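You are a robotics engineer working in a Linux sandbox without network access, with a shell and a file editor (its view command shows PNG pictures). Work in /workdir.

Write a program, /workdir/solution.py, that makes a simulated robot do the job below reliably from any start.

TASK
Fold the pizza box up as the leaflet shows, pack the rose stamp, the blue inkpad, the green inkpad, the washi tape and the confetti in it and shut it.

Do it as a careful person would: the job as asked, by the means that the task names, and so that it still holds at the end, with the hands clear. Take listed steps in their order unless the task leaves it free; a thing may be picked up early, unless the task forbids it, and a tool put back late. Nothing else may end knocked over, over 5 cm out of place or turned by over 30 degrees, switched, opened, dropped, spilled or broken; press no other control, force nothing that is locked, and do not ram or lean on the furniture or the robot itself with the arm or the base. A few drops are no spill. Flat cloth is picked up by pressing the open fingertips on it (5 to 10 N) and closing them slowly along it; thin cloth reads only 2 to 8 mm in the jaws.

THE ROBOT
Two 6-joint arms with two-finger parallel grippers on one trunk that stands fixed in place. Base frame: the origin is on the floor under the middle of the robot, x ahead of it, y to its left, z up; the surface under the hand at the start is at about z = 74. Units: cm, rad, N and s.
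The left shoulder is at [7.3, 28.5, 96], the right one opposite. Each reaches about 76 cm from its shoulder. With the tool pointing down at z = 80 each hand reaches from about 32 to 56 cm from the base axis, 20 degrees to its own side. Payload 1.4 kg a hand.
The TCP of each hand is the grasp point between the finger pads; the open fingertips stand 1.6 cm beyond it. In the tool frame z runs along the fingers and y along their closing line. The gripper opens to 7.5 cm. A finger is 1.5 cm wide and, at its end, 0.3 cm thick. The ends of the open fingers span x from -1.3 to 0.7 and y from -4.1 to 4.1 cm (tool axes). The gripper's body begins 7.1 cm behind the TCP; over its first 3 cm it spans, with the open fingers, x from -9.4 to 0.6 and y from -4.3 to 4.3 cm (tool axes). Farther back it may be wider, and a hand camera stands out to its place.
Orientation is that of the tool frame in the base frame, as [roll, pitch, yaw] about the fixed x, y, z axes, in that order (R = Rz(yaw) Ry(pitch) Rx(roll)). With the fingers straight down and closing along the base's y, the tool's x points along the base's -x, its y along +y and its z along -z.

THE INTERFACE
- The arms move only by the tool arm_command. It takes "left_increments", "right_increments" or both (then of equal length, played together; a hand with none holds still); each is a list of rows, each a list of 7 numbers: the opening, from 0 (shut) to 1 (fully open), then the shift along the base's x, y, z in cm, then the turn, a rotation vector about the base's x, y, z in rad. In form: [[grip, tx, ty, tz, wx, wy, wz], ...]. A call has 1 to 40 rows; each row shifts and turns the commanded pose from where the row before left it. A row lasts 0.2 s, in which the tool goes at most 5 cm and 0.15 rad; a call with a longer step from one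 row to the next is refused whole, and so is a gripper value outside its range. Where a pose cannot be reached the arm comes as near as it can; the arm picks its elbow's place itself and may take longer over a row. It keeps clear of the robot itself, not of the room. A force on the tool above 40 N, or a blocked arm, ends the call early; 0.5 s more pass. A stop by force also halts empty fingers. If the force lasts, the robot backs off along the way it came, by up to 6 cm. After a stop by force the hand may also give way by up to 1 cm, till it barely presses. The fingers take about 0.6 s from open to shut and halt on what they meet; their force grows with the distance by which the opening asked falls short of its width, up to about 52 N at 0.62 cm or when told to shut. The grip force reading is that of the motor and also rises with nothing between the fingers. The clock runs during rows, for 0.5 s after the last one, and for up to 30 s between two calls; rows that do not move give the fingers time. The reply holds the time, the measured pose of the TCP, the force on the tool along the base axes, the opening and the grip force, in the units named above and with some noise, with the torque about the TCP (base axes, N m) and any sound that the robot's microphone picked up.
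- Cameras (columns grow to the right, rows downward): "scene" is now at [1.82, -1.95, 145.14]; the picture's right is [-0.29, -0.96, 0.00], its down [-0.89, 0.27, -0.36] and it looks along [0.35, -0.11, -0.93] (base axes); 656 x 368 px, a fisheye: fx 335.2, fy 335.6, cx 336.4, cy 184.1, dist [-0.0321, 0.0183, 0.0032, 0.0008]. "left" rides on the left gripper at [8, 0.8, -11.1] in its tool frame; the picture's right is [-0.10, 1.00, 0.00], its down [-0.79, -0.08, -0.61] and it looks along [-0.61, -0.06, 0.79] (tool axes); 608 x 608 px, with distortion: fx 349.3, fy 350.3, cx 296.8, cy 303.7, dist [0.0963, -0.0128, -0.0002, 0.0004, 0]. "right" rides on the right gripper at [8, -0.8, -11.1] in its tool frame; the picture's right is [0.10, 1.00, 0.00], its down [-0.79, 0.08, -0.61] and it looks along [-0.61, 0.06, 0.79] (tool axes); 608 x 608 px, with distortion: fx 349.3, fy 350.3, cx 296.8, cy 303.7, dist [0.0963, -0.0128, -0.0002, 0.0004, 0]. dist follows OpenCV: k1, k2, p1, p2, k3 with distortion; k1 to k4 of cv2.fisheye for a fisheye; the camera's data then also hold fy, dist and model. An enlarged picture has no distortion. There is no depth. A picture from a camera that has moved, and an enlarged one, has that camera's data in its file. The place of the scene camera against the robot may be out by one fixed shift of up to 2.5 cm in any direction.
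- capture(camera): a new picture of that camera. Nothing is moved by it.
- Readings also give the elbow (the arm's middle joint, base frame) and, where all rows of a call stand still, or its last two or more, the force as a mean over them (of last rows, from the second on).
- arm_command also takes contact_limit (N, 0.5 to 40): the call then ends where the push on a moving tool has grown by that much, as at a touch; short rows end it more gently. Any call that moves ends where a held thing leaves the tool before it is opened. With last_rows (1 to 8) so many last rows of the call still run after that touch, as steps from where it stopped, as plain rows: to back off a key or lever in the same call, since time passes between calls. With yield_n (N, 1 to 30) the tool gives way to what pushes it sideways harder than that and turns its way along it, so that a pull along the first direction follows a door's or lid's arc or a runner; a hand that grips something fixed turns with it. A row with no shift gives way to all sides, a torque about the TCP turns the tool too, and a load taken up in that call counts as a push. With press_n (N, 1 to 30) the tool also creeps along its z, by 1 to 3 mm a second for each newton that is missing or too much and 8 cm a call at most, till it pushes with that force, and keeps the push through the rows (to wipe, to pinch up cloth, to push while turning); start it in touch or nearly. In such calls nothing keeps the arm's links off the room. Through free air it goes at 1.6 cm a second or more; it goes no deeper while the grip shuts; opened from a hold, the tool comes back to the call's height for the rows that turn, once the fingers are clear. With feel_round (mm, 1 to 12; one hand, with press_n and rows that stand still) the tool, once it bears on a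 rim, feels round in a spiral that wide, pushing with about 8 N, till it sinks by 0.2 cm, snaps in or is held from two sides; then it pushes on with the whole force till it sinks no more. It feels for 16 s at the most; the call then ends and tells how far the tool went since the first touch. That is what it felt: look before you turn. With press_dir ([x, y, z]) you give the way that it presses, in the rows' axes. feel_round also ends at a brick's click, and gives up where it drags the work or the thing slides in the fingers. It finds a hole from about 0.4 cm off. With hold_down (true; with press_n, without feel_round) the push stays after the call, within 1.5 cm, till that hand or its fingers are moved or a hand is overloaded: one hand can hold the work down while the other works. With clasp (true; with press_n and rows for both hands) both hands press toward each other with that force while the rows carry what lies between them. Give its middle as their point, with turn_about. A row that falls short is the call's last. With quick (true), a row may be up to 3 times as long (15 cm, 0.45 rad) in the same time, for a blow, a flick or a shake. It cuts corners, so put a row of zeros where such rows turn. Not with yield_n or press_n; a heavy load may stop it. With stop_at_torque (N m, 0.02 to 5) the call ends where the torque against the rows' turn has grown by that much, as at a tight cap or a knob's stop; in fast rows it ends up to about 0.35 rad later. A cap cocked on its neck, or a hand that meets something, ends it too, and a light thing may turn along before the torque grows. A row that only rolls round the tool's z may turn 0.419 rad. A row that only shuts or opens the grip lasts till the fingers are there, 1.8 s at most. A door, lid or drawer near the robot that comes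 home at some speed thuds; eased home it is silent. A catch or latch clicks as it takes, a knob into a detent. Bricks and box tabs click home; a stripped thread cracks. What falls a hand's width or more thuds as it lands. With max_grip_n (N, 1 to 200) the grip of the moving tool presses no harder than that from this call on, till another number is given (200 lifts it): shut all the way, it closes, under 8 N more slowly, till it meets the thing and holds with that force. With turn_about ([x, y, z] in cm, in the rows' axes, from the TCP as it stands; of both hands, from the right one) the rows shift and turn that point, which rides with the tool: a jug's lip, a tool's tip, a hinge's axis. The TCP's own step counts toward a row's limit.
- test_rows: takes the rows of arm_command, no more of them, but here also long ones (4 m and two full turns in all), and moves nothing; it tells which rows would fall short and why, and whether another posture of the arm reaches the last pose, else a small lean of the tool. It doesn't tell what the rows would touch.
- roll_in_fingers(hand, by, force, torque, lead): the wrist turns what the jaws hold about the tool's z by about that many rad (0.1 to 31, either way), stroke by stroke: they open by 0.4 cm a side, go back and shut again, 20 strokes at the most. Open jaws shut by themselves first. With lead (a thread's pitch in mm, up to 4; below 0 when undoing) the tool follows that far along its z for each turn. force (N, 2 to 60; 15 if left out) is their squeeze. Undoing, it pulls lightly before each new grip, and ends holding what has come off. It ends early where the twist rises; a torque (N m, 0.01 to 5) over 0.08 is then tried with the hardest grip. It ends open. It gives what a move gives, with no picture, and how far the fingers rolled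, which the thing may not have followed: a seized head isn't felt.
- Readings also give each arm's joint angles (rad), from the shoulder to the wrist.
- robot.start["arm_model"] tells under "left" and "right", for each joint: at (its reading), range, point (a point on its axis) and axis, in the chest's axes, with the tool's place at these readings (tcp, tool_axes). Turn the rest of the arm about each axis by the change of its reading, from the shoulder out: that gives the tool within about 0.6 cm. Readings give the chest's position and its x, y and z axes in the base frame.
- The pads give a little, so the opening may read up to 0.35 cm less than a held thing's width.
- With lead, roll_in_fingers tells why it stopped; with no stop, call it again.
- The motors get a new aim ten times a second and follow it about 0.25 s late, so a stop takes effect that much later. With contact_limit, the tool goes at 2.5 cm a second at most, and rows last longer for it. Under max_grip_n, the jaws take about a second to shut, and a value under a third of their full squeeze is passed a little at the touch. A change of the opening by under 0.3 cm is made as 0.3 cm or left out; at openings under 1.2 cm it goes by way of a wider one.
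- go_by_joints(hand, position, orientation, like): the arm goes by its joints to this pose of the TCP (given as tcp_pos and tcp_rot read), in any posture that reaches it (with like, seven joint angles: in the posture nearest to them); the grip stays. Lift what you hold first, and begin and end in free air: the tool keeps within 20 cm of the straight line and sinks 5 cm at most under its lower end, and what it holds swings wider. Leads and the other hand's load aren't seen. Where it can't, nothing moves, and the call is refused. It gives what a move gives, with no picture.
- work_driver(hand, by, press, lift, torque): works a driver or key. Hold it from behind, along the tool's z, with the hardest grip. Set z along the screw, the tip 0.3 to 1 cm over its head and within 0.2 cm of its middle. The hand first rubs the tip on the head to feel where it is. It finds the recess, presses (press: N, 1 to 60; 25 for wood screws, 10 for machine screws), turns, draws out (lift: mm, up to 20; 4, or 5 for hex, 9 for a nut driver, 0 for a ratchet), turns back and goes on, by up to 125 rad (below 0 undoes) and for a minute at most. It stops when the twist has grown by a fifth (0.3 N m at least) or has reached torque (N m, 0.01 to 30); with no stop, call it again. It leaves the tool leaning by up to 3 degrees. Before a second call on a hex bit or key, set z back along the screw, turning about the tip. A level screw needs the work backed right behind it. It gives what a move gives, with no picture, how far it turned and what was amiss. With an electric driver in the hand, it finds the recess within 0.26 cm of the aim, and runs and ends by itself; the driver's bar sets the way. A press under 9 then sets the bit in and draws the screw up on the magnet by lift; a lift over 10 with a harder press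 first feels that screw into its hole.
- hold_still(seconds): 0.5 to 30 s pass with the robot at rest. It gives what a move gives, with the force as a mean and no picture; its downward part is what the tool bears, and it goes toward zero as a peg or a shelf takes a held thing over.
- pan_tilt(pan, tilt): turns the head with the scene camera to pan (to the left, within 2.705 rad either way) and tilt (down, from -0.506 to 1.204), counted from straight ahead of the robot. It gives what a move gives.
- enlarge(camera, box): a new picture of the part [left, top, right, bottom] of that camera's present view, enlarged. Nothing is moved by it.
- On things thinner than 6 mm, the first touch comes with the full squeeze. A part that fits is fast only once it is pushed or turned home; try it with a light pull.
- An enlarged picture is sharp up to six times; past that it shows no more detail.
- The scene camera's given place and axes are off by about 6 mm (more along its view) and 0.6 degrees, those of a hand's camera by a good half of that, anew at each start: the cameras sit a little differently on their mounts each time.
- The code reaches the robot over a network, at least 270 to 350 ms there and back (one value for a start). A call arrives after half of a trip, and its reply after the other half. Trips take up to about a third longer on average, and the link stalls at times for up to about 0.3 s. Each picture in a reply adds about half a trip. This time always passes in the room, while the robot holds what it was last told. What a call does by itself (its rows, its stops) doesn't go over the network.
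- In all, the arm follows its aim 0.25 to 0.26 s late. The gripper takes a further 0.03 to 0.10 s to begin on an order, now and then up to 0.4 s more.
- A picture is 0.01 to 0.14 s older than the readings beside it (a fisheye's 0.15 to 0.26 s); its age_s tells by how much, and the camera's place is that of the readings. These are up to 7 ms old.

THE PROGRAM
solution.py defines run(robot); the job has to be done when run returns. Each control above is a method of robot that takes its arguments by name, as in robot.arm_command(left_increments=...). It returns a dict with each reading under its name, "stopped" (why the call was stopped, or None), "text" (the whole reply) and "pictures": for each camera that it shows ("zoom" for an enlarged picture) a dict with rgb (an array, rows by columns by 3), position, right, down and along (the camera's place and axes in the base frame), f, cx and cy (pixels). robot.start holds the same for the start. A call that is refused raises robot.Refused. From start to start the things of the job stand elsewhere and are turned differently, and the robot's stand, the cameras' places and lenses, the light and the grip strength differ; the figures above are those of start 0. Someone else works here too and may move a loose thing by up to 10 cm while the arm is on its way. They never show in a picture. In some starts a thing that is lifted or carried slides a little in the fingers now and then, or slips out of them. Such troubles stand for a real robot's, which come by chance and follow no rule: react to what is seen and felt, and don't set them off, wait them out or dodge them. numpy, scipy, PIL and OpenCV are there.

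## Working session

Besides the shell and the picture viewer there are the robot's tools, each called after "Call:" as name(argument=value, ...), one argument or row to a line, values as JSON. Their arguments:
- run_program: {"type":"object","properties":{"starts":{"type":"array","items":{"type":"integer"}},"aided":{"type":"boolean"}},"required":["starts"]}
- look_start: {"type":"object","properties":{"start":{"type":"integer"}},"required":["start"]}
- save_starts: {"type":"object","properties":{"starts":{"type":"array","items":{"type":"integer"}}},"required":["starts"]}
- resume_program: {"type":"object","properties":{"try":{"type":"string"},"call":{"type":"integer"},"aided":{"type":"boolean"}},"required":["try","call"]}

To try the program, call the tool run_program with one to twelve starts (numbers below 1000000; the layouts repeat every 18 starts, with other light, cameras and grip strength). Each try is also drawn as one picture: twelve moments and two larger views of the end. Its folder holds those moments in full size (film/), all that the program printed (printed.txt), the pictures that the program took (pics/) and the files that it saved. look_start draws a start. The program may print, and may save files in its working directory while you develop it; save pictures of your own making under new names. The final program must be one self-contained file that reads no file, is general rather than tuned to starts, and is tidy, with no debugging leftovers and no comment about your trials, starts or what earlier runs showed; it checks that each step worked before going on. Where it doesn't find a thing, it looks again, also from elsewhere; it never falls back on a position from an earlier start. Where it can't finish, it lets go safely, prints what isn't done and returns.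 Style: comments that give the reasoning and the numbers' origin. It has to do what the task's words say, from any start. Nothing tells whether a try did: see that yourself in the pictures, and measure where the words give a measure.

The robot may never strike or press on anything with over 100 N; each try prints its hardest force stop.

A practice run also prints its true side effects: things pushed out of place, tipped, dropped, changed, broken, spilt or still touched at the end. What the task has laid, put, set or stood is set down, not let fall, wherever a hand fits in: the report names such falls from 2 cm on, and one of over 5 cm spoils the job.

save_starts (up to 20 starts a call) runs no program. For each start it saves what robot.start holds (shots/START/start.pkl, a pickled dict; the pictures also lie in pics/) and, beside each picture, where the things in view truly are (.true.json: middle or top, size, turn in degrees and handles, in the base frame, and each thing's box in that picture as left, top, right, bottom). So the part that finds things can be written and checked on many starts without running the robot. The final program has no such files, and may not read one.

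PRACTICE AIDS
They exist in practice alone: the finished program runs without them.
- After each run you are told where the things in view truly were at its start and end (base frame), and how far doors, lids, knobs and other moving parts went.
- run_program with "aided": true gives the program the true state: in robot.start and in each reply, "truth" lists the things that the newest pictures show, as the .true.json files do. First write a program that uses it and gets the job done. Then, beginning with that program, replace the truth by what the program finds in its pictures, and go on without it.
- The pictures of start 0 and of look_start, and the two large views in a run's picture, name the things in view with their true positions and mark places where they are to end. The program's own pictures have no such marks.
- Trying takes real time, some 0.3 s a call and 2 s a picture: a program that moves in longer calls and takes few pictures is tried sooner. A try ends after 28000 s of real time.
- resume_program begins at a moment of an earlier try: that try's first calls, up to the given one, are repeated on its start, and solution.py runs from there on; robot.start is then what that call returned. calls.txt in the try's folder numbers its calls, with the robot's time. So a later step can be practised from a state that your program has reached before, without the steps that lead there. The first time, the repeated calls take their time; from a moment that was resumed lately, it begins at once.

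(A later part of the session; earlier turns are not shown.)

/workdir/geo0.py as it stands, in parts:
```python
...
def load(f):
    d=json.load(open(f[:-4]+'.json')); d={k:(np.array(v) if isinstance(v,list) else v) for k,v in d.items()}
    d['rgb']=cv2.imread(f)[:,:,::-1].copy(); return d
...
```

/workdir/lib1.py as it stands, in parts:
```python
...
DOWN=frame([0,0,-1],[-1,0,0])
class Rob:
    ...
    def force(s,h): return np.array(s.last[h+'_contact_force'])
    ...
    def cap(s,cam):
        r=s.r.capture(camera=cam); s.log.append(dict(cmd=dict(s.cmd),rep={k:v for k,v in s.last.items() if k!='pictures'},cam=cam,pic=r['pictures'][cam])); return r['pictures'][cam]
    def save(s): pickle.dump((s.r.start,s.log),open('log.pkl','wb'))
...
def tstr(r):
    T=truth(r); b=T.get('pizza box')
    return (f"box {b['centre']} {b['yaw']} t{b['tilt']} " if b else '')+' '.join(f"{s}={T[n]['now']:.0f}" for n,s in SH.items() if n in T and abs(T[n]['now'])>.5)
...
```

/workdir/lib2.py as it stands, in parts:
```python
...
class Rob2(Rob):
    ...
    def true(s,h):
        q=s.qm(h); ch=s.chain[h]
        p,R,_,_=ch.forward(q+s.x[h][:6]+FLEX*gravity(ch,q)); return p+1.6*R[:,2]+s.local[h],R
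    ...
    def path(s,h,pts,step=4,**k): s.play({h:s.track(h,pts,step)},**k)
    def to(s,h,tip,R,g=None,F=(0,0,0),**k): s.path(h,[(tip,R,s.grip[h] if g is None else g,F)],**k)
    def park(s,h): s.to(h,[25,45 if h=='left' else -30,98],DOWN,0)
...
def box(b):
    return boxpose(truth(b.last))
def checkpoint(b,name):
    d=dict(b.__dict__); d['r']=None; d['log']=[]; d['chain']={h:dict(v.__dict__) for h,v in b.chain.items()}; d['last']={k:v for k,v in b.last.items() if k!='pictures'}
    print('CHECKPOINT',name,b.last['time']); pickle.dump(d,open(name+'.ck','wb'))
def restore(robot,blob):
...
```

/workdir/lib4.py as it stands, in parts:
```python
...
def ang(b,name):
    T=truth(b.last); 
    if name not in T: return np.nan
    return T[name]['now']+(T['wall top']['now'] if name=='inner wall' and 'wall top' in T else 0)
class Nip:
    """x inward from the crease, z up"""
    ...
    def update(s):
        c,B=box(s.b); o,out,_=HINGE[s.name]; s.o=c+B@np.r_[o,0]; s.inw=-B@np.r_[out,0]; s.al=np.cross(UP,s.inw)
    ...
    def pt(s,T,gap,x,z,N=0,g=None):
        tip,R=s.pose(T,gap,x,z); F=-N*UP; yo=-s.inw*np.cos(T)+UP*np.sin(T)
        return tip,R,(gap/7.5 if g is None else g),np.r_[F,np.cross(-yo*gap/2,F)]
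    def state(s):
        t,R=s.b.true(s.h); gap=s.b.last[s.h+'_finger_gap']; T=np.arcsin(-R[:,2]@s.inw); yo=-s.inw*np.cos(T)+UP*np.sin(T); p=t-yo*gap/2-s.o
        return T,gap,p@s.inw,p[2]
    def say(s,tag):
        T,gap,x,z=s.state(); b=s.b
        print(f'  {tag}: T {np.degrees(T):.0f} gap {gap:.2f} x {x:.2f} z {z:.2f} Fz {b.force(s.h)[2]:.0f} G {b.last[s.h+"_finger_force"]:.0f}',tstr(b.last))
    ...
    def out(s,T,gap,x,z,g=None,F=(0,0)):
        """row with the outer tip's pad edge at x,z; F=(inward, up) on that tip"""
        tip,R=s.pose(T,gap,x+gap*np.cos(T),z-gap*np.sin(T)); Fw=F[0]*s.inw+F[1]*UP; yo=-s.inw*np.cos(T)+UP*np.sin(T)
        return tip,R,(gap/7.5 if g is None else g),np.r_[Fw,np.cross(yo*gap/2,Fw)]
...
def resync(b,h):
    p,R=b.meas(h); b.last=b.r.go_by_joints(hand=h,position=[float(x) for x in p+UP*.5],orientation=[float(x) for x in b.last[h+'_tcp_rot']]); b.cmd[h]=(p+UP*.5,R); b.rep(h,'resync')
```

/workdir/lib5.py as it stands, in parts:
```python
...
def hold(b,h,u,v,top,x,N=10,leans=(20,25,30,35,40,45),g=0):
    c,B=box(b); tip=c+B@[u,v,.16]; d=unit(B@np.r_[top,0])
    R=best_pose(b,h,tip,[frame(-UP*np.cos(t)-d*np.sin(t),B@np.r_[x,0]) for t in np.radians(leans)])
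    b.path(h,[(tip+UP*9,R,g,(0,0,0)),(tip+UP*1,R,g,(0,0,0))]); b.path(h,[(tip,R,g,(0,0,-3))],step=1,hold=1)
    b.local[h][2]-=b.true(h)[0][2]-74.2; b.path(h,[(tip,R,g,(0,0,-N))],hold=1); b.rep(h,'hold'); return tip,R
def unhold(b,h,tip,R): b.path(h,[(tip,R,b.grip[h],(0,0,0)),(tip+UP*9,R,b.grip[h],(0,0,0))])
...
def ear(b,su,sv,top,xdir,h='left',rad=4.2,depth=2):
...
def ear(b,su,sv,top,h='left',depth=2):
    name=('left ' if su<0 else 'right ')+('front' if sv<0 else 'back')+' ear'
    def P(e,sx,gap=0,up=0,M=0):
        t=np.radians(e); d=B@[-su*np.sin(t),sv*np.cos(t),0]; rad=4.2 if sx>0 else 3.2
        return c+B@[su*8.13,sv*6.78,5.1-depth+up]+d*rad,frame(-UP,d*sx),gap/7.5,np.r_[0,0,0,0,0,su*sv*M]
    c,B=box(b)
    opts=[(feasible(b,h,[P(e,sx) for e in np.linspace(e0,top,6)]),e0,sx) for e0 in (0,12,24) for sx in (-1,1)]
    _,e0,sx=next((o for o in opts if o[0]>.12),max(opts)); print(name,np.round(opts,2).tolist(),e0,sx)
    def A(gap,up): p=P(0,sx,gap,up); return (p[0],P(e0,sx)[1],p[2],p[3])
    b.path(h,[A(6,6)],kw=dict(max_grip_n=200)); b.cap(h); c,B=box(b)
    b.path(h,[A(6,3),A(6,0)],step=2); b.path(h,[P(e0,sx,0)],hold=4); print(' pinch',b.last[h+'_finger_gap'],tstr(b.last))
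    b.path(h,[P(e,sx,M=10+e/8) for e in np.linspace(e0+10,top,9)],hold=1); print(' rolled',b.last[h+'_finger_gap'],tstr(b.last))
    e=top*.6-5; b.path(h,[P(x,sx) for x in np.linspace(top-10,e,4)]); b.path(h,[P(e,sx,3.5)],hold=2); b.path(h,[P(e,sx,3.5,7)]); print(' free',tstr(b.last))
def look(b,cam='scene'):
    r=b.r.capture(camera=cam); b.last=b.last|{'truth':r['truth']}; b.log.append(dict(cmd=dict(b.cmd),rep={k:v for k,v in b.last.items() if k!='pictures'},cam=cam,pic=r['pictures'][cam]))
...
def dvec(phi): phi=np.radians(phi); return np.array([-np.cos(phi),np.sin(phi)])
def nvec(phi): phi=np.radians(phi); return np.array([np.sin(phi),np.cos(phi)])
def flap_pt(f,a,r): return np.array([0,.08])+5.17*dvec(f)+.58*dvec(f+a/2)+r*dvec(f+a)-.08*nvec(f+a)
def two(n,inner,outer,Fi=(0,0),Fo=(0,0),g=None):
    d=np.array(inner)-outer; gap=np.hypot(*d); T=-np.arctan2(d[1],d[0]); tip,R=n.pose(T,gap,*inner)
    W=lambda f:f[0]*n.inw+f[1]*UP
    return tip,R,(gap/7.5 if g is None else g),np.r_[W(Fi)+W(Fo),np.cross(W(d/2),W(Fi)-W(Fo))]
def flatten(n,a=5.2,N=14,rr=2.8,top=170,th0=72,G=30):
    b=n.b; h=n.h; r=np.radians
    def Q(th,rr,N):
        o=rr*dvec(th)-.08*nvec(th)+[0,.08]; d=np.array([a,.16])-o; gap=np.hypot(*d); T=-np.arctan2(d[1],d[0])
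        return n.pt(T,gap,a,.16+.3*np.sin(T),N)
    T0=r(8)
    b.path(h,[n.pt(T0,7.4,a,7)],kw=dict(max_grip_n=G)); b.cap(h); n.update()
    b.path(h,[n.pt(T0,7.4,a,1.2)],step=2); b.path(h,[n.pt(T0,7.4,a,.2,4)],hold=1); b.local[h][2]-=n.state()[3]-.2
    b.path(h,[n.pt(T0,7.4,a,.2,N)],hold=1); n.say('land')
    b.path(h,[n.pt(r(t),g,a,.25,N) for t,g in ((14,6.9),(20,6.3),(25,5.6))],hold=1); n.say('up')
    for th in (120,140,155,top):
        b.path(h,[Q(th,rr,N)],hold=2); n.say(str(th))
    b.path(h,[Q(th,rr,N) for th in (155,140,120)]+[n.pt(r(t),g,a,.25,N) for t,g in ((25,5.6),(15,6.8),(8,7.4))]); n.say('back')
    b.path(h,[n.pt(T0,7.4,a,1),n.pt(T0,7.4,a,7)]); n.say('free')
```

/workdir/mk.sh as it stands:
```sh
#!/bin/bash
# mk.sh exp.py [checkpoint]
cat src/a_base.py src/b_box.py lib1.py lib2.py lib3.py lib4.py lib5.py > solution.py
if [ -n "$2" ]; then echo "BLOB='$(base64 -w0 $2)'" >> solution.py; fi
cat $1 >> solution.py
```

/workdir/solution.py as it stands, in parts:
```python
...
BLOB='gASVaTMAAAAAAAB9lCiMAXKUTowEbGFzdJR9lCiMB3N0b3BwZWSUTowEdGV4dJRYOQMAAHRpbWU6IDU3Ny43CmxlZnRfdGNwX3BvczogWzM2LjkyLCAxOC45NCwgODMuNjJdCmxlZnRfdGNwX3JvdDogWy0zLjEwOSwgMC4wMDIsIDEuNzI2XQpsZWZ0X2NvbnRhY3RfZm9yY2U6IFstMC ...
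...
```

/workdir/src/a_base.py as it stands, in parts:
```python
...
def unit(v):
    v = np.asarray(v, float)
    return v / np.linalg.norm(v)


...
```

Call:
resume_program(
  try="018_start16",
  call=219,
  aided=true,
)

```text
start 16: the program ran to its end; ended at 638 s after 27 calls; force stops 1, the hardest at 40 N; side effects: none; picture: runs/031_start16/film.png
truly, at the start (base frame, cm): pizza box middle [42.8, 14.5, 74.1], turned 0.0 degrees; rose stamp middle [49.5, -10.6, 75.4], turned -85.0 degrees; blue inkpad middle [56.7, -10.4, 75.3], turned -94.0 degrees; green inkpad middle [56.7, -17.6, 75.3], turned -86.0 degrees; washi tape middle [49.5, -17.7, 75.3], turned -90.0 degrees; confetti middle [42.3, -14.0, 75.4], turned -90.0 degrees; pizza box left front ear middle [32.2, 4.8, 74.1], turned to -0.0 degrees (shut 90.0, open 0.0); pizza box left side middle [32.1, 14.5, 74.1], turned to -0.0 degrees (shut 90.0, open 0.0); pizza box front wall middle [42.8, 4.8, 74.1], turned to -0.0 degrees (shut 90.0, open 0.0); pizza box wall top middle [42.8, 2.0, 74.1], turned to -0.0 degrees (shut 90.0, open 0.0); pizza box inner wall middle [42.8, -0.8, 74.1], turned to -0.0 degrees (shut 90.0, open 0.0); pizza box left back ear middle [32.2, 24.1, 74.1], turned to 0.0 degrees (shut 90.0, open 0.0); pizza box back wall middle [42.8, 24.1, 74.1], turned to -0.0 degrees (shut 90.0, open 0.0); pizza box right front ear middle [53.5, 4.8, 74.1], turned to -0.0 degrees (shut 90.0, open 0.0); pizza box right side middle [53.6, 14.5, 74.1], turned to -0.0 degrees (shut 90.0, open 0.0); pizza box left lid wing middle [33.2, 33.7, 74.1], turned to 0.0 degrees (shut 90.0, open 0.0)
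truly, at the end (base frame, cm): pizza box middle [36.0, 15.0, 74.1], turned 0.0 degrees; rose stamp middle [49.5, -10.6, 75.4], turned -85.0 degrees; pizza box inside top [36.0, 15.2, 74.3], turned 0.0 degrees; blue inkpad middle [56.7, -10.4, 75.3], turned -94.0 degrees; green inkpad middle [56.7, -17.6, 75.3], turned -86.0 degrees; washi tape middle [49.5, -17.7, 75.3], turned -90.0 degrees; confetti middle [42.3, -14.0, 75.4], turned -90.0 degrees; pizza box right side middle [44.3, 15.0, 76.7], turned to 87.4 degrees (shut 90.0, open 0.0); pizza box right back ear middle [44.6, 24.6, 76.7], turned to -6.6 degrees (shut 90.0, open 0.0); pizza box right front ear middle [44.6, 5.4, 76.7], turned to -6.3 degrees (shut 90.0, open 0.0); pizza box back wall middle [36.0, 24.7, 74.1], turned to -0.0 degrees (shut 90.0, open 0.0); pizza box front wall middle [36.1, 5.4, 74.1], turned to 0.1 degrees (shut 90.0, open 0.0); pizza box left side middle [27.4, 15.0, 76.7], turned to 79.4 degrees (shut 90.0, open 0.0); pizza box wall top middle [36.1, 2.5, 74.1], turned to -0.0 degrees (shut 90.0, open 0.0); pizza box left back ear middle [27.4, 24.6, 76.6], turned to -0.2 degrees (shut 90.0, open 0.0); pizza box inner wall middle [36.1, -0.3, 74.1], turned to -0.1 degrees (shut 90.0, open 0.0)
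truly, parts that move: pizza box left front ear turns from 90 (shut) to 0 (open) degrees: -0 at the start, -7.5 to -0 on the way, -0.2 at the end; pizza box left side turns from 90 (shut) to 0 (open) degrees: -0 at the start, -0 to 139.5 on the way, 79.4 at the end; pizza box front wall turns from 90 (shut) to 0 (open) degrees: -0 at the start, -0 to 0.4 on the way, 0.1 at the end; pizza box wall top turns from 90 (shut) to 0 (open) degrees: -0 at the start, -0 to -0 on the way, -0 at the end; pizza box inner wall turns from 90 (shut) to 0 (open) degrees: -0 at the start, -0.1 to -0 on the way, -0.1 at the end; pizza box left back ear turns from 90 (shut) to 0 (open) degrees: 0 at the start, -7.4 to 0 on the way, -0.2 at the end; pizza box back wall turns from 90 (shut) to 0 (open) degrees: -0 at the start, -0.7 to 0.2 on the way, -0 at the end; pizza box right front ear turns from 90 (shut) to 0 (open) degrees: -0 at the start, -15.9 to -0 on the way, -6.3 at the end
resync left t 597.8 p [36.58 22.96 94.06] err [-0.06 -0.01 -0.19] rerr [-0.    0.06 -0.  ] F [-0.2  0.1 -1.2] gap 0.0
resync right t 598.9 p [ 24.75 -30.25 100.02] err [ 0.04  0.01 -0.06] rerr [ 0.   -0.06  0.11] F [-1.   0.2 -2.2] gap 0.0
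left side [(np.float64(0.18522547968010694), 1), (np.float64(3.387487296721462), -1)]
  land: T 9 gap 7.35 x 4.92 z 0.13 Fz 16 G 0 box [36.6, 15.0, 74.1] 0.0 t0 LS=72 RS=86 RBE=-8
  up: T 25 gap 5.73 x 5.04 z 0.31 Fz 14 G 0 box [36.5, 15.0, 74.1] 0.0 t0 LS=101 RS=86 RBE=-8
  120: T 31 gap 4.50 x 5.12 z 0.38 Fz 16 G 0 box [36.4, 15.0, 74.1] 0.0 t0 LS=119 RS=86 RFE=-7 RBE=-8
  140: T 30 gap 3.57 x 5.04 z 0.40 Fz 14 G 0 box [36.4, 15.0, 74.1] 0.0 t0 LS=135 RS=86 RFE=-7 RBE=-8
  155: T 26 gap 3.00 x 4.47 z 0.38 Fz 13 G 3 box [36.5, 15.0, 74.1] 0.0 t0 LS=140 RS=85 LFE=-7 LBE=-7 RBE=-8
  170: T 16 gap 2.52 x 3.32 z 0.27 Fz 14 G 3 box [36.5, 15.0, 74.1] 0.0 t0 LS=139 RS=85 LFE=-8 LBE=-7 RBE=-8
  back: T 12 gap 7.35 x 3.22 z 0.17 Fz 18 G 0 box [36.5, 15.0, 74.1] 0.0 t0 LS=80 RS=85 RBE=-8
  free: T 8 gap 7.38 x 5.08 z 6.73 Fz -2 G 0 box [36.6, 15.1, 74.1] 0.0 t0 LS=80 RS=85 RFE=-7
right side [(np.float64(0.36851642192910705), 1), (np.float64(0.22421148657303075), -1)]
NOTE ['stopped in row 2 (left hand): the force on the tool passed its limit at 40 N (the readings are from after the stop); the commanded pose is now the measured one']
  land: T 7 gap 7.38 x 5.38 z 0.05 Fz 15 G 0 box [36.6, 15.1, 74.1] 0.0 t0 LS=80 RS=85 RFE=-7 RBE=-8
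  up: T 24 gap 5.73 x 5.45 z -0.04 Fz 15 G 0 box [36.8, 15.1, 74.1] 0.0 t0 LS=80 RS=104 RFE=-7 RBE=-8
  120: T 30 gap 4.50 x 5.44 z -0.15 Fz 14 G 0 box [36.8, 15.1, 74.1] 0.0 t0 LS=80 RS=122 RFE=-7 RBE=-8
  140: T 29 gap 3.54 x 5.36 z -0.10 Fz 10 G 0 box [36.8, 15.1, 74.1] 0.0 t0 LS=80 RS=138 RFE=-7 RBE=-8
  155: T 24 gap 3.00 x 5.17 z 0.03 Fz 13 G 3 box [36.7, 15.1, 74.1] 0.0 t0 LS=80 RS=145 RFE=-13 RBE=-13
  170: T 14 gap 2.46 x 4.20 z 0.28 Fz 13 G 1 box [36.5, 15.1, 74.1] 0.0 t0 LS=80 RS=145 RFE=-16 RBE=-16
  back: T 10 gap 7.41 x 4.63 z 0.05 Fz 16 G 0 box [36.1, 15.0, 74.1] 0.0 t0 LS=79 RS=87 RFE=-6 RBE=-7
  free: T 8 gap 7.41 x 5.28 z 6.78 Fz -2 G 0 box [36.0, 15.0, 74.1] 0.0 t0 LS=79 RS=87 RFE=-6 RBE=-7
CHECKPOINT sides 637.7
```

```bash
cd /workdir; python3 - <<'EOF'
import pickle,numpy as np
np.set_printoptions(precision=2,suppress=True,linewidth=200)
for run,h in (('031','left'),('025','right')):
    st,log=pickle.load(open(f'runs/{run}_start16/log.pkl','rb'))
    for i,l in enumerate(log):
        if l['rep'].get('stopped') and 'cam' not in l:
            for k in (i-2,i-1,i,i+1):
                r=log[k]['rep']; print(run,k,r['time'],'cmd',log[k]['cmd'][h][0],'p',r[h+'_tcp_pos'],r[h+'_tcp_rot'],'F',r[h+'_contact_force'],'q',r[h+'_joint angles'],'cam' in log[k])
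            print(l['rep']['text'][:300])
EOF
```

```text
031 14 620.6 cmd [42.9  15.71 82.84] p [42.67, 15.81, 82.99] [3.044, 0.016, 1.604] F [-4.5, 1.7, -0.1] q [0.482, 0.578, 0.0, 1.691, 0.78, 1.606, -1.056] True
031 15 622.8 cmd [42.83 15.75 76.99] p [42.97, 15.62, 77.26] [3.037, 0.019, 1.604] F [-1.5, -0.4, 1.6] q [0.483, 0.695, 0.0, 1.756, 0.59, 1.606, -1.056] False
031 16 624.2 cmd [42.7  15.57 76.09] p [42.7, 15.57, 76.09] [3.044, 0.018, 1.6] F [-0.2, 0.1, 0.8] q [0.487, 0.721, 0.0, 1.763, 0.564, 1.604, -1.054] False
031 17 625.5 cmd [40.77 15.85 73.01] p [42.63, 15.59, 75.93] [3.049, 0.019, 1.602] F [0.0, 1.2, 14.7] q [0.485, 0.724, 0.0, 1.765, 0.562, 1.599, -1.054] False
time: 624.2
left_tcp_pos: [42.7, 15.57, 76.09]
left_tcp_rot: [3.044, 0.018, 1.6]
left_contact_force: [-0.2, 0.1, 0.8]
left_torque: [-0.03, 0.08, 0.0]
left_finger_gap: 7.38
left_finger_force: 0.1
left_joint angles: [0.487, 0.721, 0.0, 1.763, 0.564, 1.604, -1.054]
left_elbow: [23.19, 20.89, 115.79]
ri
025 22 753.6 cmd [37.01  1.16 77.48] p [36.69, -1.28, 76.3] [2.899, 0.012, -3.1] F [2.1, -2.7, 0.1] q [0.618, 0.813, 0.0, 1.602, 0.581, 1.374, 0.588] False
025 23 755.1 cmd [36.99  1.29 78.37] p [36.69, -1.25, 76.97] [2.895, 0.014, -3.1] F [0.9, -3.9, -1.2] q [0.618, 0.798, 0.0, 1.6, 0.597, 1.374, 0.588] False
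025 24 757.4 cmd [35.96 -1.59 75.94] p [35.96, -1.59, 75.94] [2.962, -0.014, -3.096] F [0.0, -0.1, 0.2] q [0.635, 0.834, 0.0, 1.571, 0.646, 1.414, 0.6] False
025 25 758.5 cmd [36.3  -3.49 78.72] p [35.94, -3.39, 78.17] [3.06, -0.016, -3.093] F [-3.8, -2.7, 0.6] q [0.634, 0.794, 0.0, 1.531, 0.784, 1.494, 0.586] False
time: 757.4
left_tcp_pos: [33.83, 16.63, 76.16]
left_tcp_rot: [-2.772, -0.049, -3.086]
left_contact_force: [1.1, -0.1, -0.1]
left_torque: [-0.02, 0.03, 0.04]
left_finger_gap: 0.0
left_finger_force: 38.3
left_joint angles: [0.213, 0.585, 0.0, 2.089, 0.41, 1.201, 0.29]
left_elbow: [22.22, 26.51, 118.0
```

```bash
cd /workdir; python3 - <<'EOF'
s=open('lib5.py').read()
a=s.index("def flatten")
s=s[:a]+'''def flatten(n,a=5.2,N=14,rr=3.2,top=150,forces=(3,6,10),G=40):
    b=n.b; h=n.h; r=np.radians
    def Q(th,rr,N,F=0):
        o=rr*dvec(th)-.08*nvec(th)+[0,.08]; f=F*nvec(th)
        return two(n,np.array([a,.3]),o,(-f[0],-N),f)
    T0=r(8)
    b.path(h,[n.pt(T0,7.4,a,7)],kw=dict(max_grip_n=G)); b.cap(h); n.update()
    b.path(h,[n.pt(T0,7.4,a,1.5)],step=2); b.path(h,[n.pt(T0,7.4,a,.2,4)],step=.4,hold=1); b.local[h][2]-=n.state()[3]-.2
    b.path(h,[n.pt(T0,7.4,a,.2,N)],hold=1); n.say('land')
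    b.path(h,[n.pt(r(t),g,a,.25,N) for t,g in ((14,6.9),(22,6.4),(29,5.8))]+[Q(120,rr,N),Q(138,rr,N,1)],hold=1); n.say('up')
    for F in forces:
        b.path(h,[Q(top,rr,N-4,F)],hold=2); n.say(str(F))
    b.path(h,[Q(th,rr,N) for th in (140,120)]+[n.pt(r(t),g,a,.25,N) for t,g in ((25,5.6),(15,6.8),(8,7.4))]); n.say('back')
    b.path(h,[n.pt(T0,7.4,a,1),n.pt(T0,7.4,a,7)]); n.say('free')
'''
open('lib5.py','w').write(s)
EOF
cat > e15.py <<'EOF'
def run(robot):
    b=restore(robot,BLOB); resync(b,'left'); resync(b,'right'); look(b)
    flatten(Nip(b,'left','left side')); flatten(Nip(b,'left','right side'),forces=(3,6))
    checkpoint(b,'sides')
    b.local['right'][2]=-.3
    hp=hold(b,'right',0,-15,[0,-1],[0,-1],N=15,g=1)
    ear(b,-1,1,150,depth=1.5); ear(b,1,1,165,depth=1.5); unhold(b,'right',*hp)
    checkpoint(b,'backears')
    hp=hold(b,'right',6,-16.8,[.3,-1],[-1,-.3],N=8,leans=(30,35,40)); ear(b,-1,-1,165,depth=1.5); unhold(b,'right',*hp)
    c,B=box(b); b.to('left',c+[6,4,13],b.true('left')[1])
    hp=hold(b,'right',-6,-16.8,[-.8,-.6],[.6,-.8],N=8,leans=(30,35,40)); ear(b,1,-1,165,depth=1.5); unhold(b,'right',*hp); b.park('right'); look(b)
    checkpoint(b,'ears'); b.save()
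EOF
sed -i 's/b.path(h,\[(tip,R,g,(0,0,-3))\],step=1,hold=1)/b.path(h,[(tip,R,g,(0,0,-3))],step=.4,hold=1)/' lib5.py
./mk.sh e15.py runs/016_start16/sides.ck
```

```text
(no output)
```

Call:
resume_program(
  try="018_start16",
  call=219,
  aided=true,
)

```text
start 16: the program ran to its end; ended at 741 s after 71 calls; force stops 0; side effects: kit box on the floor; picture: runs/032_start16/film.png
truly, at the start (base frame, cm): pizza box middle [42.8, 14.5, 74.1], turned 0.0 degrees; rose stamp middle [49.5, -10.6, 75.4], turned -85.0 degrees; blue inkpad middle [56.7, -10.4, 75.3], turned -94.0 degrees; green inkpad middle [56.7, -17.6, 75.3], turned -86.0 degrees; washi tape middle [49.5, -17.7, 75.3], turned -90.0 degrees; confetti middle [42.3, -14.0, 75.4], turned -90.0 degrees; pizza box left front ear middle [32.2, 4.8, 74.1], turned to -0.0 degrees (shut 90.0, open 0.0); pizza box left side middle [32.1, 14.5, 74.1], turned to -0.0 degrees (shut 90.0, open 0.0); pizza box front wall middle [42.8, 4.8, 74.1], turned to -0.0 degrees (shut 90.0, open 0.0); pizza box wall top middle [42.8, 2.0, 74.1], turned to -0.0 degrees (shut 90.0, open 0.0); pizza box inner wall middle [42.8, -0.8, 74.1], turned to -0.0 degrees (shut 90.0, open 0.0); pizza box left back ear middle [32.2, 24.1, 74.1], turned to 0.0 degrees (shut 90.0, open 0.0); pizza box back wall middle [42.8, 24.1, 74.1], turned to -0.0 degrees (shut 90.0, open 0.0); pizza box right front ear middle [53.5, 4.8, 74.1], turned to -0.0 degrees (shut 90.0, open 0.0); pizza box right side middle [53.6, 14.5, 74.1], turned to -0.0 degrees (shut 90.0, open 0.0); pizza box left lid wing middle [33.2, 33.7, 74.1], turned to 0.0 degrees (shut 90.0, open 0.0)
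truly, at the end (base frame, cm): pizza box middle [-16.0, 27.8, 2.6], turned -68.0 degrees; rose stamp middle [49.5, -10.6, 75.4], turned -85.0 degrees; blue inkpad middle [56.7, -10.4, 75.3], turned -94.0 degrees; green inkpad middle [56.7, -17.6, 75.3], turned -86.0 degrees; washi tape middle [49.5, -17.7, 75.3], turned -90.0 degrees; confetti middle [42.3, -14.0, 75.4], turned -90.0 degrees; gift goods tray middle [49.5, -14.0, 74.6], turned -90.0 degrees
truly, parts that move: pizza box left front ear turns from 90 (shut) to 0 (open) degrees: -0 at the start, -9.8 to 87 on the way, 32.4 at the end; pizza box left side turns from 90 (shut) to 0 (open) degrees: -0 at the start, -0 to 140.6 on the way, 81.3 at the end; pizza box front wall turns from 90 (shut) to 0 (open) degrees: -0 at the start, -2.6 to 0.5 on the way, -1.4 at the end; pizza box wall top turns from 90 (shut) to 0 (open) degrees: -0 at the start, -0.4 to 0.1 on the way, -0.4 at the end; pizza box inner wall turns from 90 (shut) to 0 (open) degrees: -0 at the start, -0.2 to 0.1 on the way, -0.2 at the end; pizza box left back ear turns from 90 (shut) to 0 (open) degrees: 0 at the start, -9.8 to 149.4 on the way, 78.1 at the end; pizza box back wall turns from 90 (shut) to 0 (open) degrees: -0 at the start, -1 to 0.3 on the way, -1 at the end; pizza box right front ear turns from 90 (shut) to 0 (open) degrees: -0 at the start, -20.6 to -0 on the way, -6.5 at the end
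10.52 [2.61 0.22 2.23 0.69 1.57 2.06]
clipped left [ 0.    0.    0.    0.    0.   -0.04]
unreachable left [-23.03  16.15  78.12] 10.52 [2.61 0.3  2.28 0.56 1.57 2.06]
clipped left [ 0.    0.    0.    0.    0.   -0.04]
NOTE ["left hand out of reach, approached as far as the arm can: row 1 (row 1: the arm would meet the robot's body; short by 1.8 cm and 0.017 rad)", 'the left forearm leant on something, up to 7 N']
unreachable left [-23.34  17.87  78.12] 11.66 [2.66 0.28 2.31 0.56 1.57 2.06]
clipped left [ 0.    0.    0.    0.    0.   -0.04]
NOTE ["left hand out of reach, approached as far as the arm can: row 1 (row 1: the arm would meet the robot's body; short by 3.1 cm and 0.035 rad)", 'the left forearm leant on something, up to 7 N']
 pinch 5.22 box [-15.9, 27.8, 2.6] -68.0 t15 
unreachable left [-23.25  18.6   78.12] 8.26 [2.67 0.29 2.29 0.56 1.57 2.06]
clipped left [ 0.    0.    0.    0.    0.   -0.02]
unreachable left [-22.84  19.72  78.12] 2.58 [2.68 0.29 2.28 0.56 1.57 2.06]
clipped left [ 0.    0.    0.    0.    0.   -0.02]
NOTE ["left hand out of reach, approached as far as the arm can: row 1 (row 1: the arm would meet the robot's body; short by 3.3 cm and 0.035 rad)", 'the left forearm leant on something, up to 9 N']
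 rolled 0.0 box [-15.9, 27.8, 2.6] -68.0 t15 
NOTE ["left hand out of reach, approached as far as the arm can: row 1 (row 1: the arm would meet the robot's body; short by 1.7 cm and 0.14 rad)", 'the left forearm leant on something, up to 7 N']
NOTE ["left hand out of reach, approached as far as the arm can: row 1 (row 1: the arm would meet the robot's body; short by 3.2 cm and 0.105 rad)", 'the left forearm leant on something, up to 7 N']
NOTE ["left hand out of reach, approached as far as the arm can: row 1 (row 1: the arm would meet the robot's body; short by 3.2 cm and 0.122 rad)", 'the left forearm leant on something, up to 9 N']
 free box [-15.9, 27.8, 2.6] -68.0 t15 
unreachable right [-33.72  27.07  82.17] 23.54 [2.14 1.33 0.43 1.35 1.86 1.23]
unreachable right [-33.72  27.07  91.17] 24.42 [2.18 1.22 0.44 1.35 1.85 1.23]
NOTE ["right hand out of reach, approached as far as the arm can: row 1 (row 1: the arm would meet the robot's body; short by 3.3 cm and 0.052 rad)", 'the left forearm leant on something, up to 6 N']
unreachable right [ 25.   -30.   106.01] 6.04 [ 0.   -0.07  1.48  1.54  1.57  0.  ]
clipped right [ 0.    0.    0.   -0.03  0.    0.  ]
NOTE ['the left forearm leant on something, up to 7 N']
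CHECKPOINT ears 740.2
```

```bash
cd /workdir; grep -v "^unreach\|^clipped" runs/032_start16/printed.txt | head -36 | cut -c1-175
```

```text
resync left t 597.8 p [36.58 22.96 94.06] err [-0.06 -0.01 -0.19] rerr [-0.    0.06 -0.  ] F [-0.2  0.1 -1.2] gap 0.0
resync right t 598.9 p [ 24.75 -30.25 100.02] err [ 0.04  0.01 -0.06] rerr [ 0.   -0.06  0.11] F [-1.   0.2 -2.2] gap 0.0
left side [(np.float64(0.18522547968010694), 1), (np.float64(3.387487296721462), -1)]
  land: T 9 gap 7.35 x 4.80 z 0.12 Fz 16 G 0 box [36.7, 15.0, 74.1] 0.0 t0 LS=72 RS=86 RBE=-8
  up: T 35 gap 3.45 x 5.02 z 0.41 Fz 16 G 0 box [36.5, 15.0, 74.1] 0.0 t0 LS=134 RS=86 RFE=-7 RBE=-8
  3: T 32 gap 2.88 x 4.57 z 0.44 Fz 12 G 2 box [36.5, 15.0, 74.1] 0.0 t0 LS=139 RS=86 LFE=-7 RFE=-7 LBE=-7 RBE=-8
  6: T 32 gap 2.88 x 4.57 z 0.38 Fz 16 G 1 box [36.5, 15.0, 74.1] 0.0 t0 LS=140 RS=86 LFE=-9 RFE=-7 LBE=-9 RBE=-8
  10: T 32 gap 2.88 x 4.69 z 0.32 Fz 19 G 2 box [36.5, 15.0, 74.1] 0.0 t0 LS=141 RS=86 LFE=-10 RFE=-7 LBE=-10 RBE=-8
  back: T 11 gap 7.35 x 4.20 z 0.16 Fz 14 G 0 box [36.5, 15.0, 74.1] 0.0 t0 LS=82 RS=86 RBE=-8
  free: T 8 gap 7.41 x 5.11 z 6.56 Fz -3 G 0 box [36.5, 15.0, 74.1] 0.0 t0 LS=82 RS=86 RBE=-8
right side [(np.float64(0.36914989519487623), 1), (np.float64(0.223557392848225), -1)]
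  land: T 7 gap 7.38 x 5.64 z 0.13 Fz 14 G 0 box [36.5, 15.0, 74.1] 0.0 t0 LS=82 RS=86 RFE=-7 RBE=-8
  up: T 33 gap 3.54 x 5.61 z -0.07 Fz 14 G 1 box [36.7, 15.0, 74.1] 0.0 t0 LS=82 RS=141 RFE=-12 RBE=-12
  3: T 30 gap 2.91 x 5.32 z 0.12 Fz 10 G 3 box [36.7, 15.0, 74.1] 0.0 t0 LS=82 RS=146 RFE=-17 RBE=-17
  6: T 30 gap 2.91 x 5.49 z 0.02 Fz 12 G 3 box [36.7, 15.0, 74.1] 0.0 t0 LS=82 RS=148 RFE=-21 RBE=-21
  back: T 8 gap 7.35 x 5.30 z 0.08 Fz 16 G 0 box [36.7, 15.0, 74.1] 0.0 t0 LS=82 RS=88 RFE=-6 RBE=-7
  free: T 8 gap 7.35 x 5.25 z 6.77 Fz -3 G 0 box [36.7, 15.0, 74.1] 0.0 t0 LS=82 RS=88 RFE=-6 RBE=-7
CHECKPOINT sides 634.4
hold right t 642.0 p [33.93 -3.9  76.02] err [0.31 0.48 0.52] rerr [ 1.21 -0.78  0.21] F [-2.9 -2.   3.6] gap 7.5
left back ear [[0.46, 0.0, -1.0], [-34.04, 0.0, 1.0], [0.61, 12.0, -1.0], [-34.04, 12.0, 1.0], [0.67, 24.0, -1.0], [-34.04, 24.0, 1.0]] 0 -1
 pinch 0.15 box [36.7, 14.9, 74.1] 0.0 t0 LS=89 RFE=-6 LW=1
 rolled 0.15 box [36.6, 14.8, 74.1] -2.0 t0 LS=91 RS=88 RFE=-6 LBE=149 RBE=-7
 free box [36.4, 14.8, 74.1] -1.0 t0 LS=82 RS=88 RFE=-6 LBE=78 RBE=-7
right back ear [[-55.58, 0.0, -1.0], [0.56, 0.0, 1.0], [-55.58, 12.0, -1.0], [0.56, 12.0, 1.0], [-55.58, 24.0, -1.0], [0.56, 24.0, 1.0]] 0 1
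 pinch 0.15 box [36.3, 14.8, 74.1] -1.0 t0 RS=90 RFE=-6 RW=1
 rolled 0.15 box [36.2, 14.7, 74.1] 0.0 t0 LS=82 RS=90 RFE=-6 LBE=78 RBE=163
 free box [36.2, 14.7, 74.2] 0.0 t0 LS=82 RS=88 RFE=-6 LBE=78 RBE=87 FW=-1
CHECKPOINT backears 686.7
hold right t 693.9 p [42.   -4.94 76.06] err [0.04 0.07 0.39] rerr [0.14 0.3  0.15] F [ 0.4 -0.4  1. ] gap 0.0
left front ear [[0.2, 0.0, -1.0], [-64.21, 0.0, 1.0], [0.2, 12.0, -1.0], [-64.22, 12.0, 1.0], [0.2, 24.0, -1.0], [-64.22, 24.0, 1.0]] 0 -1
 pinch 0.15 box [36.3, 14.8, 74.2] 1.0 t0 LS=89 RS=88 RFE=-6 RBE=87
 rolled 0.15 box [23.2, 16.8, 74.1] 80.0 t0 LS=90 RS=88 LFE=87 RFE=-6 RBE=86
 free box [20.1, 14.7, 67.9] 92.0 t59 LS=81 RS=88 LFE=32 RFE=-6 RBE=85 FW=-1 BW=-1
NOTE ['heard: thud']
NOTE ["left hand out of reach, approached as far as the arm can: row 11 (row 11: the arm would meet the robot's body; short by 0.7 cm and 0.017 rad)", 'the left forearm leant 
no pose right [-33.72  27.07  74.16]
```

```bash
cd /workdir; python3 - <<'EOF'
import pickle,numpy as np
np.set_printoptions(precision=2,suppress=True,linewidth=200)
st,log=pickle.load(open(f'runs/032_start16/log.pkl','rb'))
h='right'
for k,l in enumerate(log):
    r=l['rep']
    if 634<r['time']<643: print(k,r['time'],'cmd',l['cmd'][h][0],'p',r[h+'_tcp_pos'],'F',r[h+'_contact_force'],'left',r['left_tcp_pos'],r['left_contact_force'],r['stopped'])
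EOF
```

```text
21 634.4 cmd [ 24.71 -30.26 100.08] p [24.86, -30.27, 100.06] F [-0.5, -0.1, -1.0] left [42.72, 15.7, 82.68] [-1.5, 1.5, -2.7] None
22 638.3 cmd [36.8  -0.97 76.94] p [38.95, 1.22, 80.5] F [-6.0, -5.9, 11.4] left [43.08, 17.62, 82.35] [3.8, 3.9, -8.2] None
23 640.6 cmd [36.15 -1.67 75.07] p [39.1, 1.77, 79.56] F [-6.1, -4.8, 11.6] left [42.91, 18.22, 81.91] [4.0, 2.7, -8.8] None
24 642.0 cmd [33.62 -4.38 75.5 ] p [33.93, -3.9, 76.02] F [-2.9, -2.0, 3.6] left [42.06, 16.55, 81.54] [0.3, -1.7, -2.5] None
```

```bash
cd /workdir; grep -n " 634.4" runs/032_start16/calls.txt; python3 - <<'EOF'
s=open('lib5.py').read()
s=s.replace("rad=4.2 if sx>0 else 3.2","rad=4.6 if sx>0 else 4.0")
s=s.replace("b.local[h][2]-=b.true(h)[0][2]-74.2; b.path","b.local[h][2]-=np.clip(b.true(h)[0][2]-74.2,-1,1); b.path")
s=s.replace("e=top*.6-5;","e=min(top*.6-8,90);")
s+='''
def front_lift(b):
    n=Nip(b,'right','front wall',side=1); r=np.radians
    def Pd(f,a,s,T,F=(0,0)):
        beta=90+T; E=flap_pt(f,a,5.09)
        p=E-s*dvec(beta) if f+a<beta else flap_pt(f,a,5.09-s)
        return n.out(r(T),3,p[0],max(p[1],.05),None,F)
    T=r(-8); gap=3; F=4; b.local['right']=np.r_[-.7*n.inw[:2],0]
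    b.path('right',[n.out(T,gap,-12.5,4)]); b.cap('right'); n.update()
    b.path('right',[n.out(T,gap,-12.5,1.2)],step=2); b.path('right',[n.out(T,gap,-12.5,.1,F=(0,-4))],step=.4,hold=1)
    b.local['right'][2]-=n.state()[3]-.47
    def engage(): b.path('right',[n.out(T,gap,-12,.05,F=(0,-3)),n.out(T,gap,-10.84,.05,F=(7,-3))],step=.7,hold=1)
    def back(): b.path('right',[n.out(T,gap,-12.5,.5)],step=1.5); fsay(n,'back')
    engage(); b.path('right',[Pd(1,2,0,-8,(F,0)),Pd(5,8,0,-6,(F,0)),Pd(1,2,0,-8,(F-1,0))],step=.6); back()
    engage(); b.path('right',[Pd(1,4,0,-8,(F,0)),Pd(8,18,.2,-4,(F,0)),Pd(20,26,.2,0,(F-1,0)),Pd(40,28,.3,0,(1.5,0)),Pd(60,28,.4,0,(1.5,0))],step=1); fsay(n,'top')
    b.path('right',[Pd(40,28,.5,-10),Pd(20,15,.5,-25),n.out(r(-45),3,-14,3),n.out(r(-55),0,-12.5,2.5)]); fsay(n,'off'); b.cap('right')
def fsay(n,tag):
    b=n.b; T,gap,x,z=n.state(); F=b.force(n.h)
    print(f'{tag}: T {np.degrees(T):.0f} gap {gap:.2f} in {x:.2f} {z:.2f} out {x-gap*np.cos(T):.2f} {z+gap*np.sin(T):.2f} F {F@n.inw:.0f} {F[2]:.0f} G {b.last[n.h+"_finger_force"]:.0f}',tstr(b.last)[4:])
'''
open('lib5.py','w').write(s)
EOF
cat > e16.py <<'EOF'
def run(robot):
    b=restore(robot,BLOB); look(b); c,B=box(b); b.local['right'][2]=0
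    b.to('left',c+[-5,12,13],b.true('left')[1])
    hp=hold(b,'right',0,-15,[0,-1],[0,-1],N=15,g=1)
    ear(b,-1,1,168,depth=1.4); ear(b,1,1,168,depth=1.4); unhold(b,'right',*hp)
    checkpoint(b,'backears')
    hp=hold(b,'right',6,-16.8,[.3,-1],[-1,-.3],N=10,leans=(30,35,40)); ear(b,-1,-1,168,depth=1.4); unhold(b,'right',*hp)
    c,B=box(b); b.to('left',c+[6,4,13],b.true('left')[1])
    hp=hold(b,'right',-6,-16.8,[-.8,-.6],[.6,-.8],N=10,leans=(30,35,40)); ear(b,1,-1,168,depth=1.4); unhold(b,'right',*hp); b.park('right'); look(b)
    checkpoint(b,'ears')
    hp=hold(b,'left',-2.5,.8,[0,1],[-1,0],N=20,leans=(20,25,30)); front_lift(b)
    checkpoint(b,'off'); b.save()
EOF
./mk.sh e16.py runs/032_start16/sides.ck
```

```text
243:243 634.4 s arm_command
```

Call:
resume_program(
  try="032_start16",
  call=243,
  aided=true,
)

```text
start 16: the program ran to its end; ended at 787 s after 63 calls; force stops 0; side effects: kit box is still touched; picture: runs/033_start16/film.png
truly, at the start (base frame, cm): pizza box middle [42.8, 14.5, 74.1], turned 0.0 degrees; rose stamp middle [49.5, -10.6, 75.4], turned -85.0 degrees; blue inkpad middle [56.7, -10.4, 75.3], turned -94.0 degrees; green inkpad middle [56.7, -17.6, 75.3], turned -86.0 degrees; washi tape middle [49.5, -17.7, 75.3], turned -90.0 degrees; confetti middle [42.3, -14.0, 75.4], turned -90.0 degrees; pizza box left front ear middle [32.2, 4.8, 74.1], turned to -0.0 degrees (shut 90.0, open 0.0); pizza box left side middle [32.1, 14.5, 74.1], turned to -0.0 degrees (shut 90.0, open 0.0); pizza box front wall middle [42.8, 4.8, 74.1], turned to -0.0 degrees (shut 90.0, open 0.0); pizza box wall top middle [42.8, 2.0, 74.1], turned to -0.0 degrees (shut 90.0, open 0.0); pizza box inner wall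 middle [42.8, -0.8, 74.1], turned to -0.0 degrees (shut 90.0, open 0.0); pizza box left back ear middle [32.2, 24.1, 74.1], turned to 0.0 degrees (shut 90.0, open 0.0); pizza box back wall middle [42.8, 24.1, 74.1], turned to -0.0 degrees (shut 90.0, open 0.0); pizza box right front ear middle [53.5, 4.8, 74.1], turned to -0.0 degrees (shut 90.0, open 0.0); pizza box right side middle [53.6, 14.5, 74.1], turned to -0.0 degrees (shut 90.0, open 0.0); pizza box left lid wing middle [33.2, 33.7, 74.1], turned to 0.0 degrees (shut 90.0, open 0.0)
truly, at the end (base frame, cm): pizza box middle [36.9, 15.2, 74.1], turned 0.0 degrees; rose stamp middle [49.5, -10.6, 75.4], turned -85.0 degrees; pizza box inside top [36.9, 15.3, 74.2], turned 0.0 degrees; blue inkpad middle [56.7, -10.4, 75.3], turned -94.0 degrees; green inkpad middle [56.7, -17.6, 75.3], turned -86.0 degrees; washi tape middle [49.5, -17.7, 75.3], turned -90.0 degrees; confetti middle [42.3, -14.0, 75.4], turned -90.0 degrees; pizza box inner wall middle [36.9, 0.7, 77.8], turned to 0.3 degrees (shut 90.0, open 0.0); pizza box left side middle [28.5, 15.2, 76.7], turned to 82.1 degrees (shut 90.0, open 0.0); pizza box left back ear middle [31.3, 22.0, 77.0], turned to 89.1 degrees (shut 90.0, open 0.0); pizza box back wall middle [36.9, 24.8, 74.1], turned to 0.1 degrees (shut 90.0, open 0.0); pizza box wall top middle [36.9, 3.2, 76.5], turned to 0.1 degrees (shut 90.0, open 0.0); pizza box left front ear middle [31.4, 8.4, 77.1], turned to 89.3 degrees (shut 90.0, open 0.0); pizza box right back ear middle [42.4, 22.0, 76.8], turned to 88.5 degrees (shut 90.0, open 0.0); pizza box right side middle [45.2, 15.2, 76.7], turned to 86.7 degrees (shut 90.0, open 0.0); pizza box front wall middle [36.9, 5.8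, 75.3], turned to 26.1 degrees (shut 90.0, open 0.0)
truly, parts that move: pizza box left front ear turns from 90 (shut) to 0 (open) degrees: -0 at the start, -9.8 to 168.7 on the way, 89.3 at the end; pizza box left side turns from 90 (shut) to 0 (open) degrees: -0 at the start, -0 to 140.6 on the way, 82.1 at the end; pizza box front wall turns from 90 (shut) to 0 (open) degrees: -0 at the start, -4.5 to 67.8 on the way, 26.1 at the end; pizza box wall top turns from 90 (shut) to 0 (open) degrees: -0 at the start, -0.2 to 9.2 on the way, 0.1 at the end; pizza box inner wall turns from 90 (shut) to 0 (open) degrees: -0 at the start, -0.1 to 8.4 on the way, 0.3 at the end; pizza box left back ear turns from 90 (shut) to 0 (open) degrees: 0 at the start, -9.8 to 168.9 on the way, 89.1 at the end; pizza box back wall turns from 90 (shut) to 0 (open) degrees: -0 at the start, -1 to 1.7 on the way, 0.1 at the end; pizza box right front ear turns from 90 (shut) to 0 (open) degrees: -0 at the start, -20.6 to 158.5 on the way, 87.2 at the end
hold right t 644.5 p [36.43 -1.44 75.69] err [3.02 3.12 3.83] rerr [ 6.84 -5.96  0.01] F [ 0.   0.1 14.1] gap 7.5
left back ear [[0.5, 0.0, -1.0], [-39.93, 0.0, 1.0], [0.62, 12.0, -1.0], [-39.93, 12.0, 1.0], [0.69, 24.0, -1.0], [-39.93, 24.0, 1.0]] 0 -1
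 pinch 0.12 box [36.7, 15.0, 74.1] 0.0 t0 LS=90 RFE=-6 LW=1
 rolled 0.12 box [36.7, 15.0, 74.1] 0.0 t0 LS=91 RS=88 RFE=-6 LBE=169
 free box [36.7, 15.0, 74.1] 0.0 t0 LS=82 RFE=-6 LBE=89 RBE=-7
right back ear [[-57.3, 0.0, -1.0], [0.48, 0.0, 1.0], [-57.3, 12.0, -1.0], [0.48, 12.0, 1.0], [-57.3, 24.0, -1.0], [0.48, 24.0, 1.0]] 0 1
 pinch 0.15 box [36.7, 15.0, 74.1] 0.0 t0 RS=90 RFE=-6 RW=1
 rolled 0.15 box [36.7, 15.0, 74.2] 0.0 t0 RS=90 RFE=-6 LBE=89 RBE=167 FW=-2 IW=1
 free box [36.7, 15.0, 74.1] 0.0 t0 RS=88 RFE=-6 LBE=89 RBE=89
CHECKPOINT backears 689.4
hold right t 696.6 p [42.78 -3.48 75.53] err [0.62 1.75 3.69] rerr [ 5.34  0.17 -0.74] F [ 1.5 -0.2 11.4] gap 0.0
left front ear [[0.19, 0.0, -1.0], [-51.57, 0.0, 1.0], [0.19, 12.0, -1.0], [-52.47, 12.0, 1.0], [0.19, 24.0, -1.0], [-53.37, 24.0, 1.0]] 0 -1
 pinch 0.15 box [36.7, 15.1, 74.1] 0.0 t0 LS=90 RS=88 LFE=1 RFE=-6 LBE=89
 rolled 0.15 box [36.5, 15.0, 74.2] 1.0 t1 LS=91 LFE=169 RFE=-6 LBE=89 FW=1 BW=-1
 free box [36.4, 15.0, 74.1] 1.0 t0 LS=82 RS=88 LFE=89 RFE=-6 LBE=89
hold right t 729.1 p [29.69 -3.29 75.32] err [2.87 2.89 3.14] rerr [ 5.81 -7.84 -0.09] F [-3.  -1.2 15.6] gap 0.0
right front ear [[-40.84, 0.0, -1.0], [-0.81, 0.0, 1.0], [-40.84, 12.0, -1.0], [0.17, 12.0, 1.0], [-40.84, 24.0, -1.0], [0.38, 24.0, 1.0]] 12 1
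 pinch 0.15 box [36.6, 15.1, 74.2] 1.0 t0 LS=82 RS=90 LFE=89 RFE=12 RBE=89 FW=-1 IW=1
 rolled 0.18 box [38.2, 14.5, 74.4] -4.0 t2 LS=82 RS=92 LFE=89 RFE=158 RBE=89 FW=-4 IW=1 BW=2
 free box [36.9, 15.1, 74.2] 0.0 t0 LS=82 RS=88 LFE=89 RFE=85 LBE=89 RBE=89 FW=-1
CHECKPOINT ears 755.2
hold left t 761.4 p [34.22 16.91 75.75] err [ 1.38 -2.66  3.49] rerr [-8.01 -1.31  1.2 ] F [ 0.1  0.1 19.1] gap 0.0
front wall [(np.float64(80.5737007106182), 1)]
back: T -7 gap 3.03 in -9.64 0.73 out -12.65 0.34 F 4 -2 G 0 [36.9, 15.2, 74.1] 0.0 t0 LS=82 RS=88 LFE=89 LBE=89 RBE=89 WT=1 IW=1
top: T -1 gap 3.03 in 0.20 10.27 out -2.83 10.22 F -8 -1 G 0 [36.9, 15.2, 74.1] 0.0 t0 LS=82 LFE=89 RFE=87 LBE=89 RBE=89 FW=68 WT=9 IW=8
off: T -55 gap 0.00 in -12.48 2.84 out -12.48 2.84 F -1 2 G 38 [36.9, 15.2, 74.1] 0.0 t0 LS=82 RS=87 LFE=89 LBE=89 RBE=89 FW=26
CHECKPOINT off 786.5
```

```bash
cd /workdir; grep -n " 786.5" runs/033_start16/calls.txt; cat > e14.py <<'EOF'
def run(robot):
    b=restore(robot,BLOB); n=Nip(b,'right','front wall',side=1); r=np.radians
    say=lambda t:fsay(n,t)
    def U(f,a,rr,T,gap,F=1.5):
        i=flap_pt(f,a,rr); d=np.array([np.cos(r(T)),-np.sin(r(T))]); i=i-.3*d
        return two(n,i,i-max(gap,.01)*d,F*nvec(f+a))
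    b.path('right',[U(26,0,2.6,-58,1,0),U(40,10,2.9,-60,3,0),U(55,15,3.2,-62,5,.5)],step=1.5); say('55')
    b.path('right',[U(70,18,3.4,-62,5,1),U(85,22,3.5,-62,5,1)],step=1.5); say('85'); b.cap('right')
    def W(f,a,rr,z,cl=.5,F=1):
        i=flap_pt(f,a,rr); o=np.array([0,.08])+z*dvec(f)-(.08+cl)*nvec(f); d=unit(i-o)
        return two(n,i-.3*d*max(0,d@nvec(f+a)),o,F*nvec(f+a))
    for f,a,rr,z,F in [(86,55,3.5,3.8,1.5),(86,75,3.5,3.8,2),(86,100,3.5,3.6,3),(86,125,3.4,3.0,3),(87,150,3.2,2.5,2),(88,170,3,2.2,1)]:
        b.path('right',[W(f,a,rr,z,.6 if a<140 else .2,F)],step=1.5,hold=1); say(f'w{a}'); b.cap('right')
        if ang(b,'inner wall')<a-45: return
    b.path('right',[two(n,(.66,2.2),np.array([-.08,2.2]),g=0)],hold=4,kw=dict(max_grip_n=40)); say('shut')
    b.path('right',[n.pt(0,4,2.3,2.2)],hold=2); b.path('right',[n.pt(-.3,4,1.3,8)]); say('free')
    t,R=b.true('left'); unhold(b,'left',t,R); b.to('left',[30,35,92],DOWN); b.park('right'); look(b); print(tstr(b.last))
    checkpoint(b,'front'); b.save()
EOF
./mk.sh e14.py runs/033_start16/off.ck
```

```text
305:305 786.5 s arm_command
```

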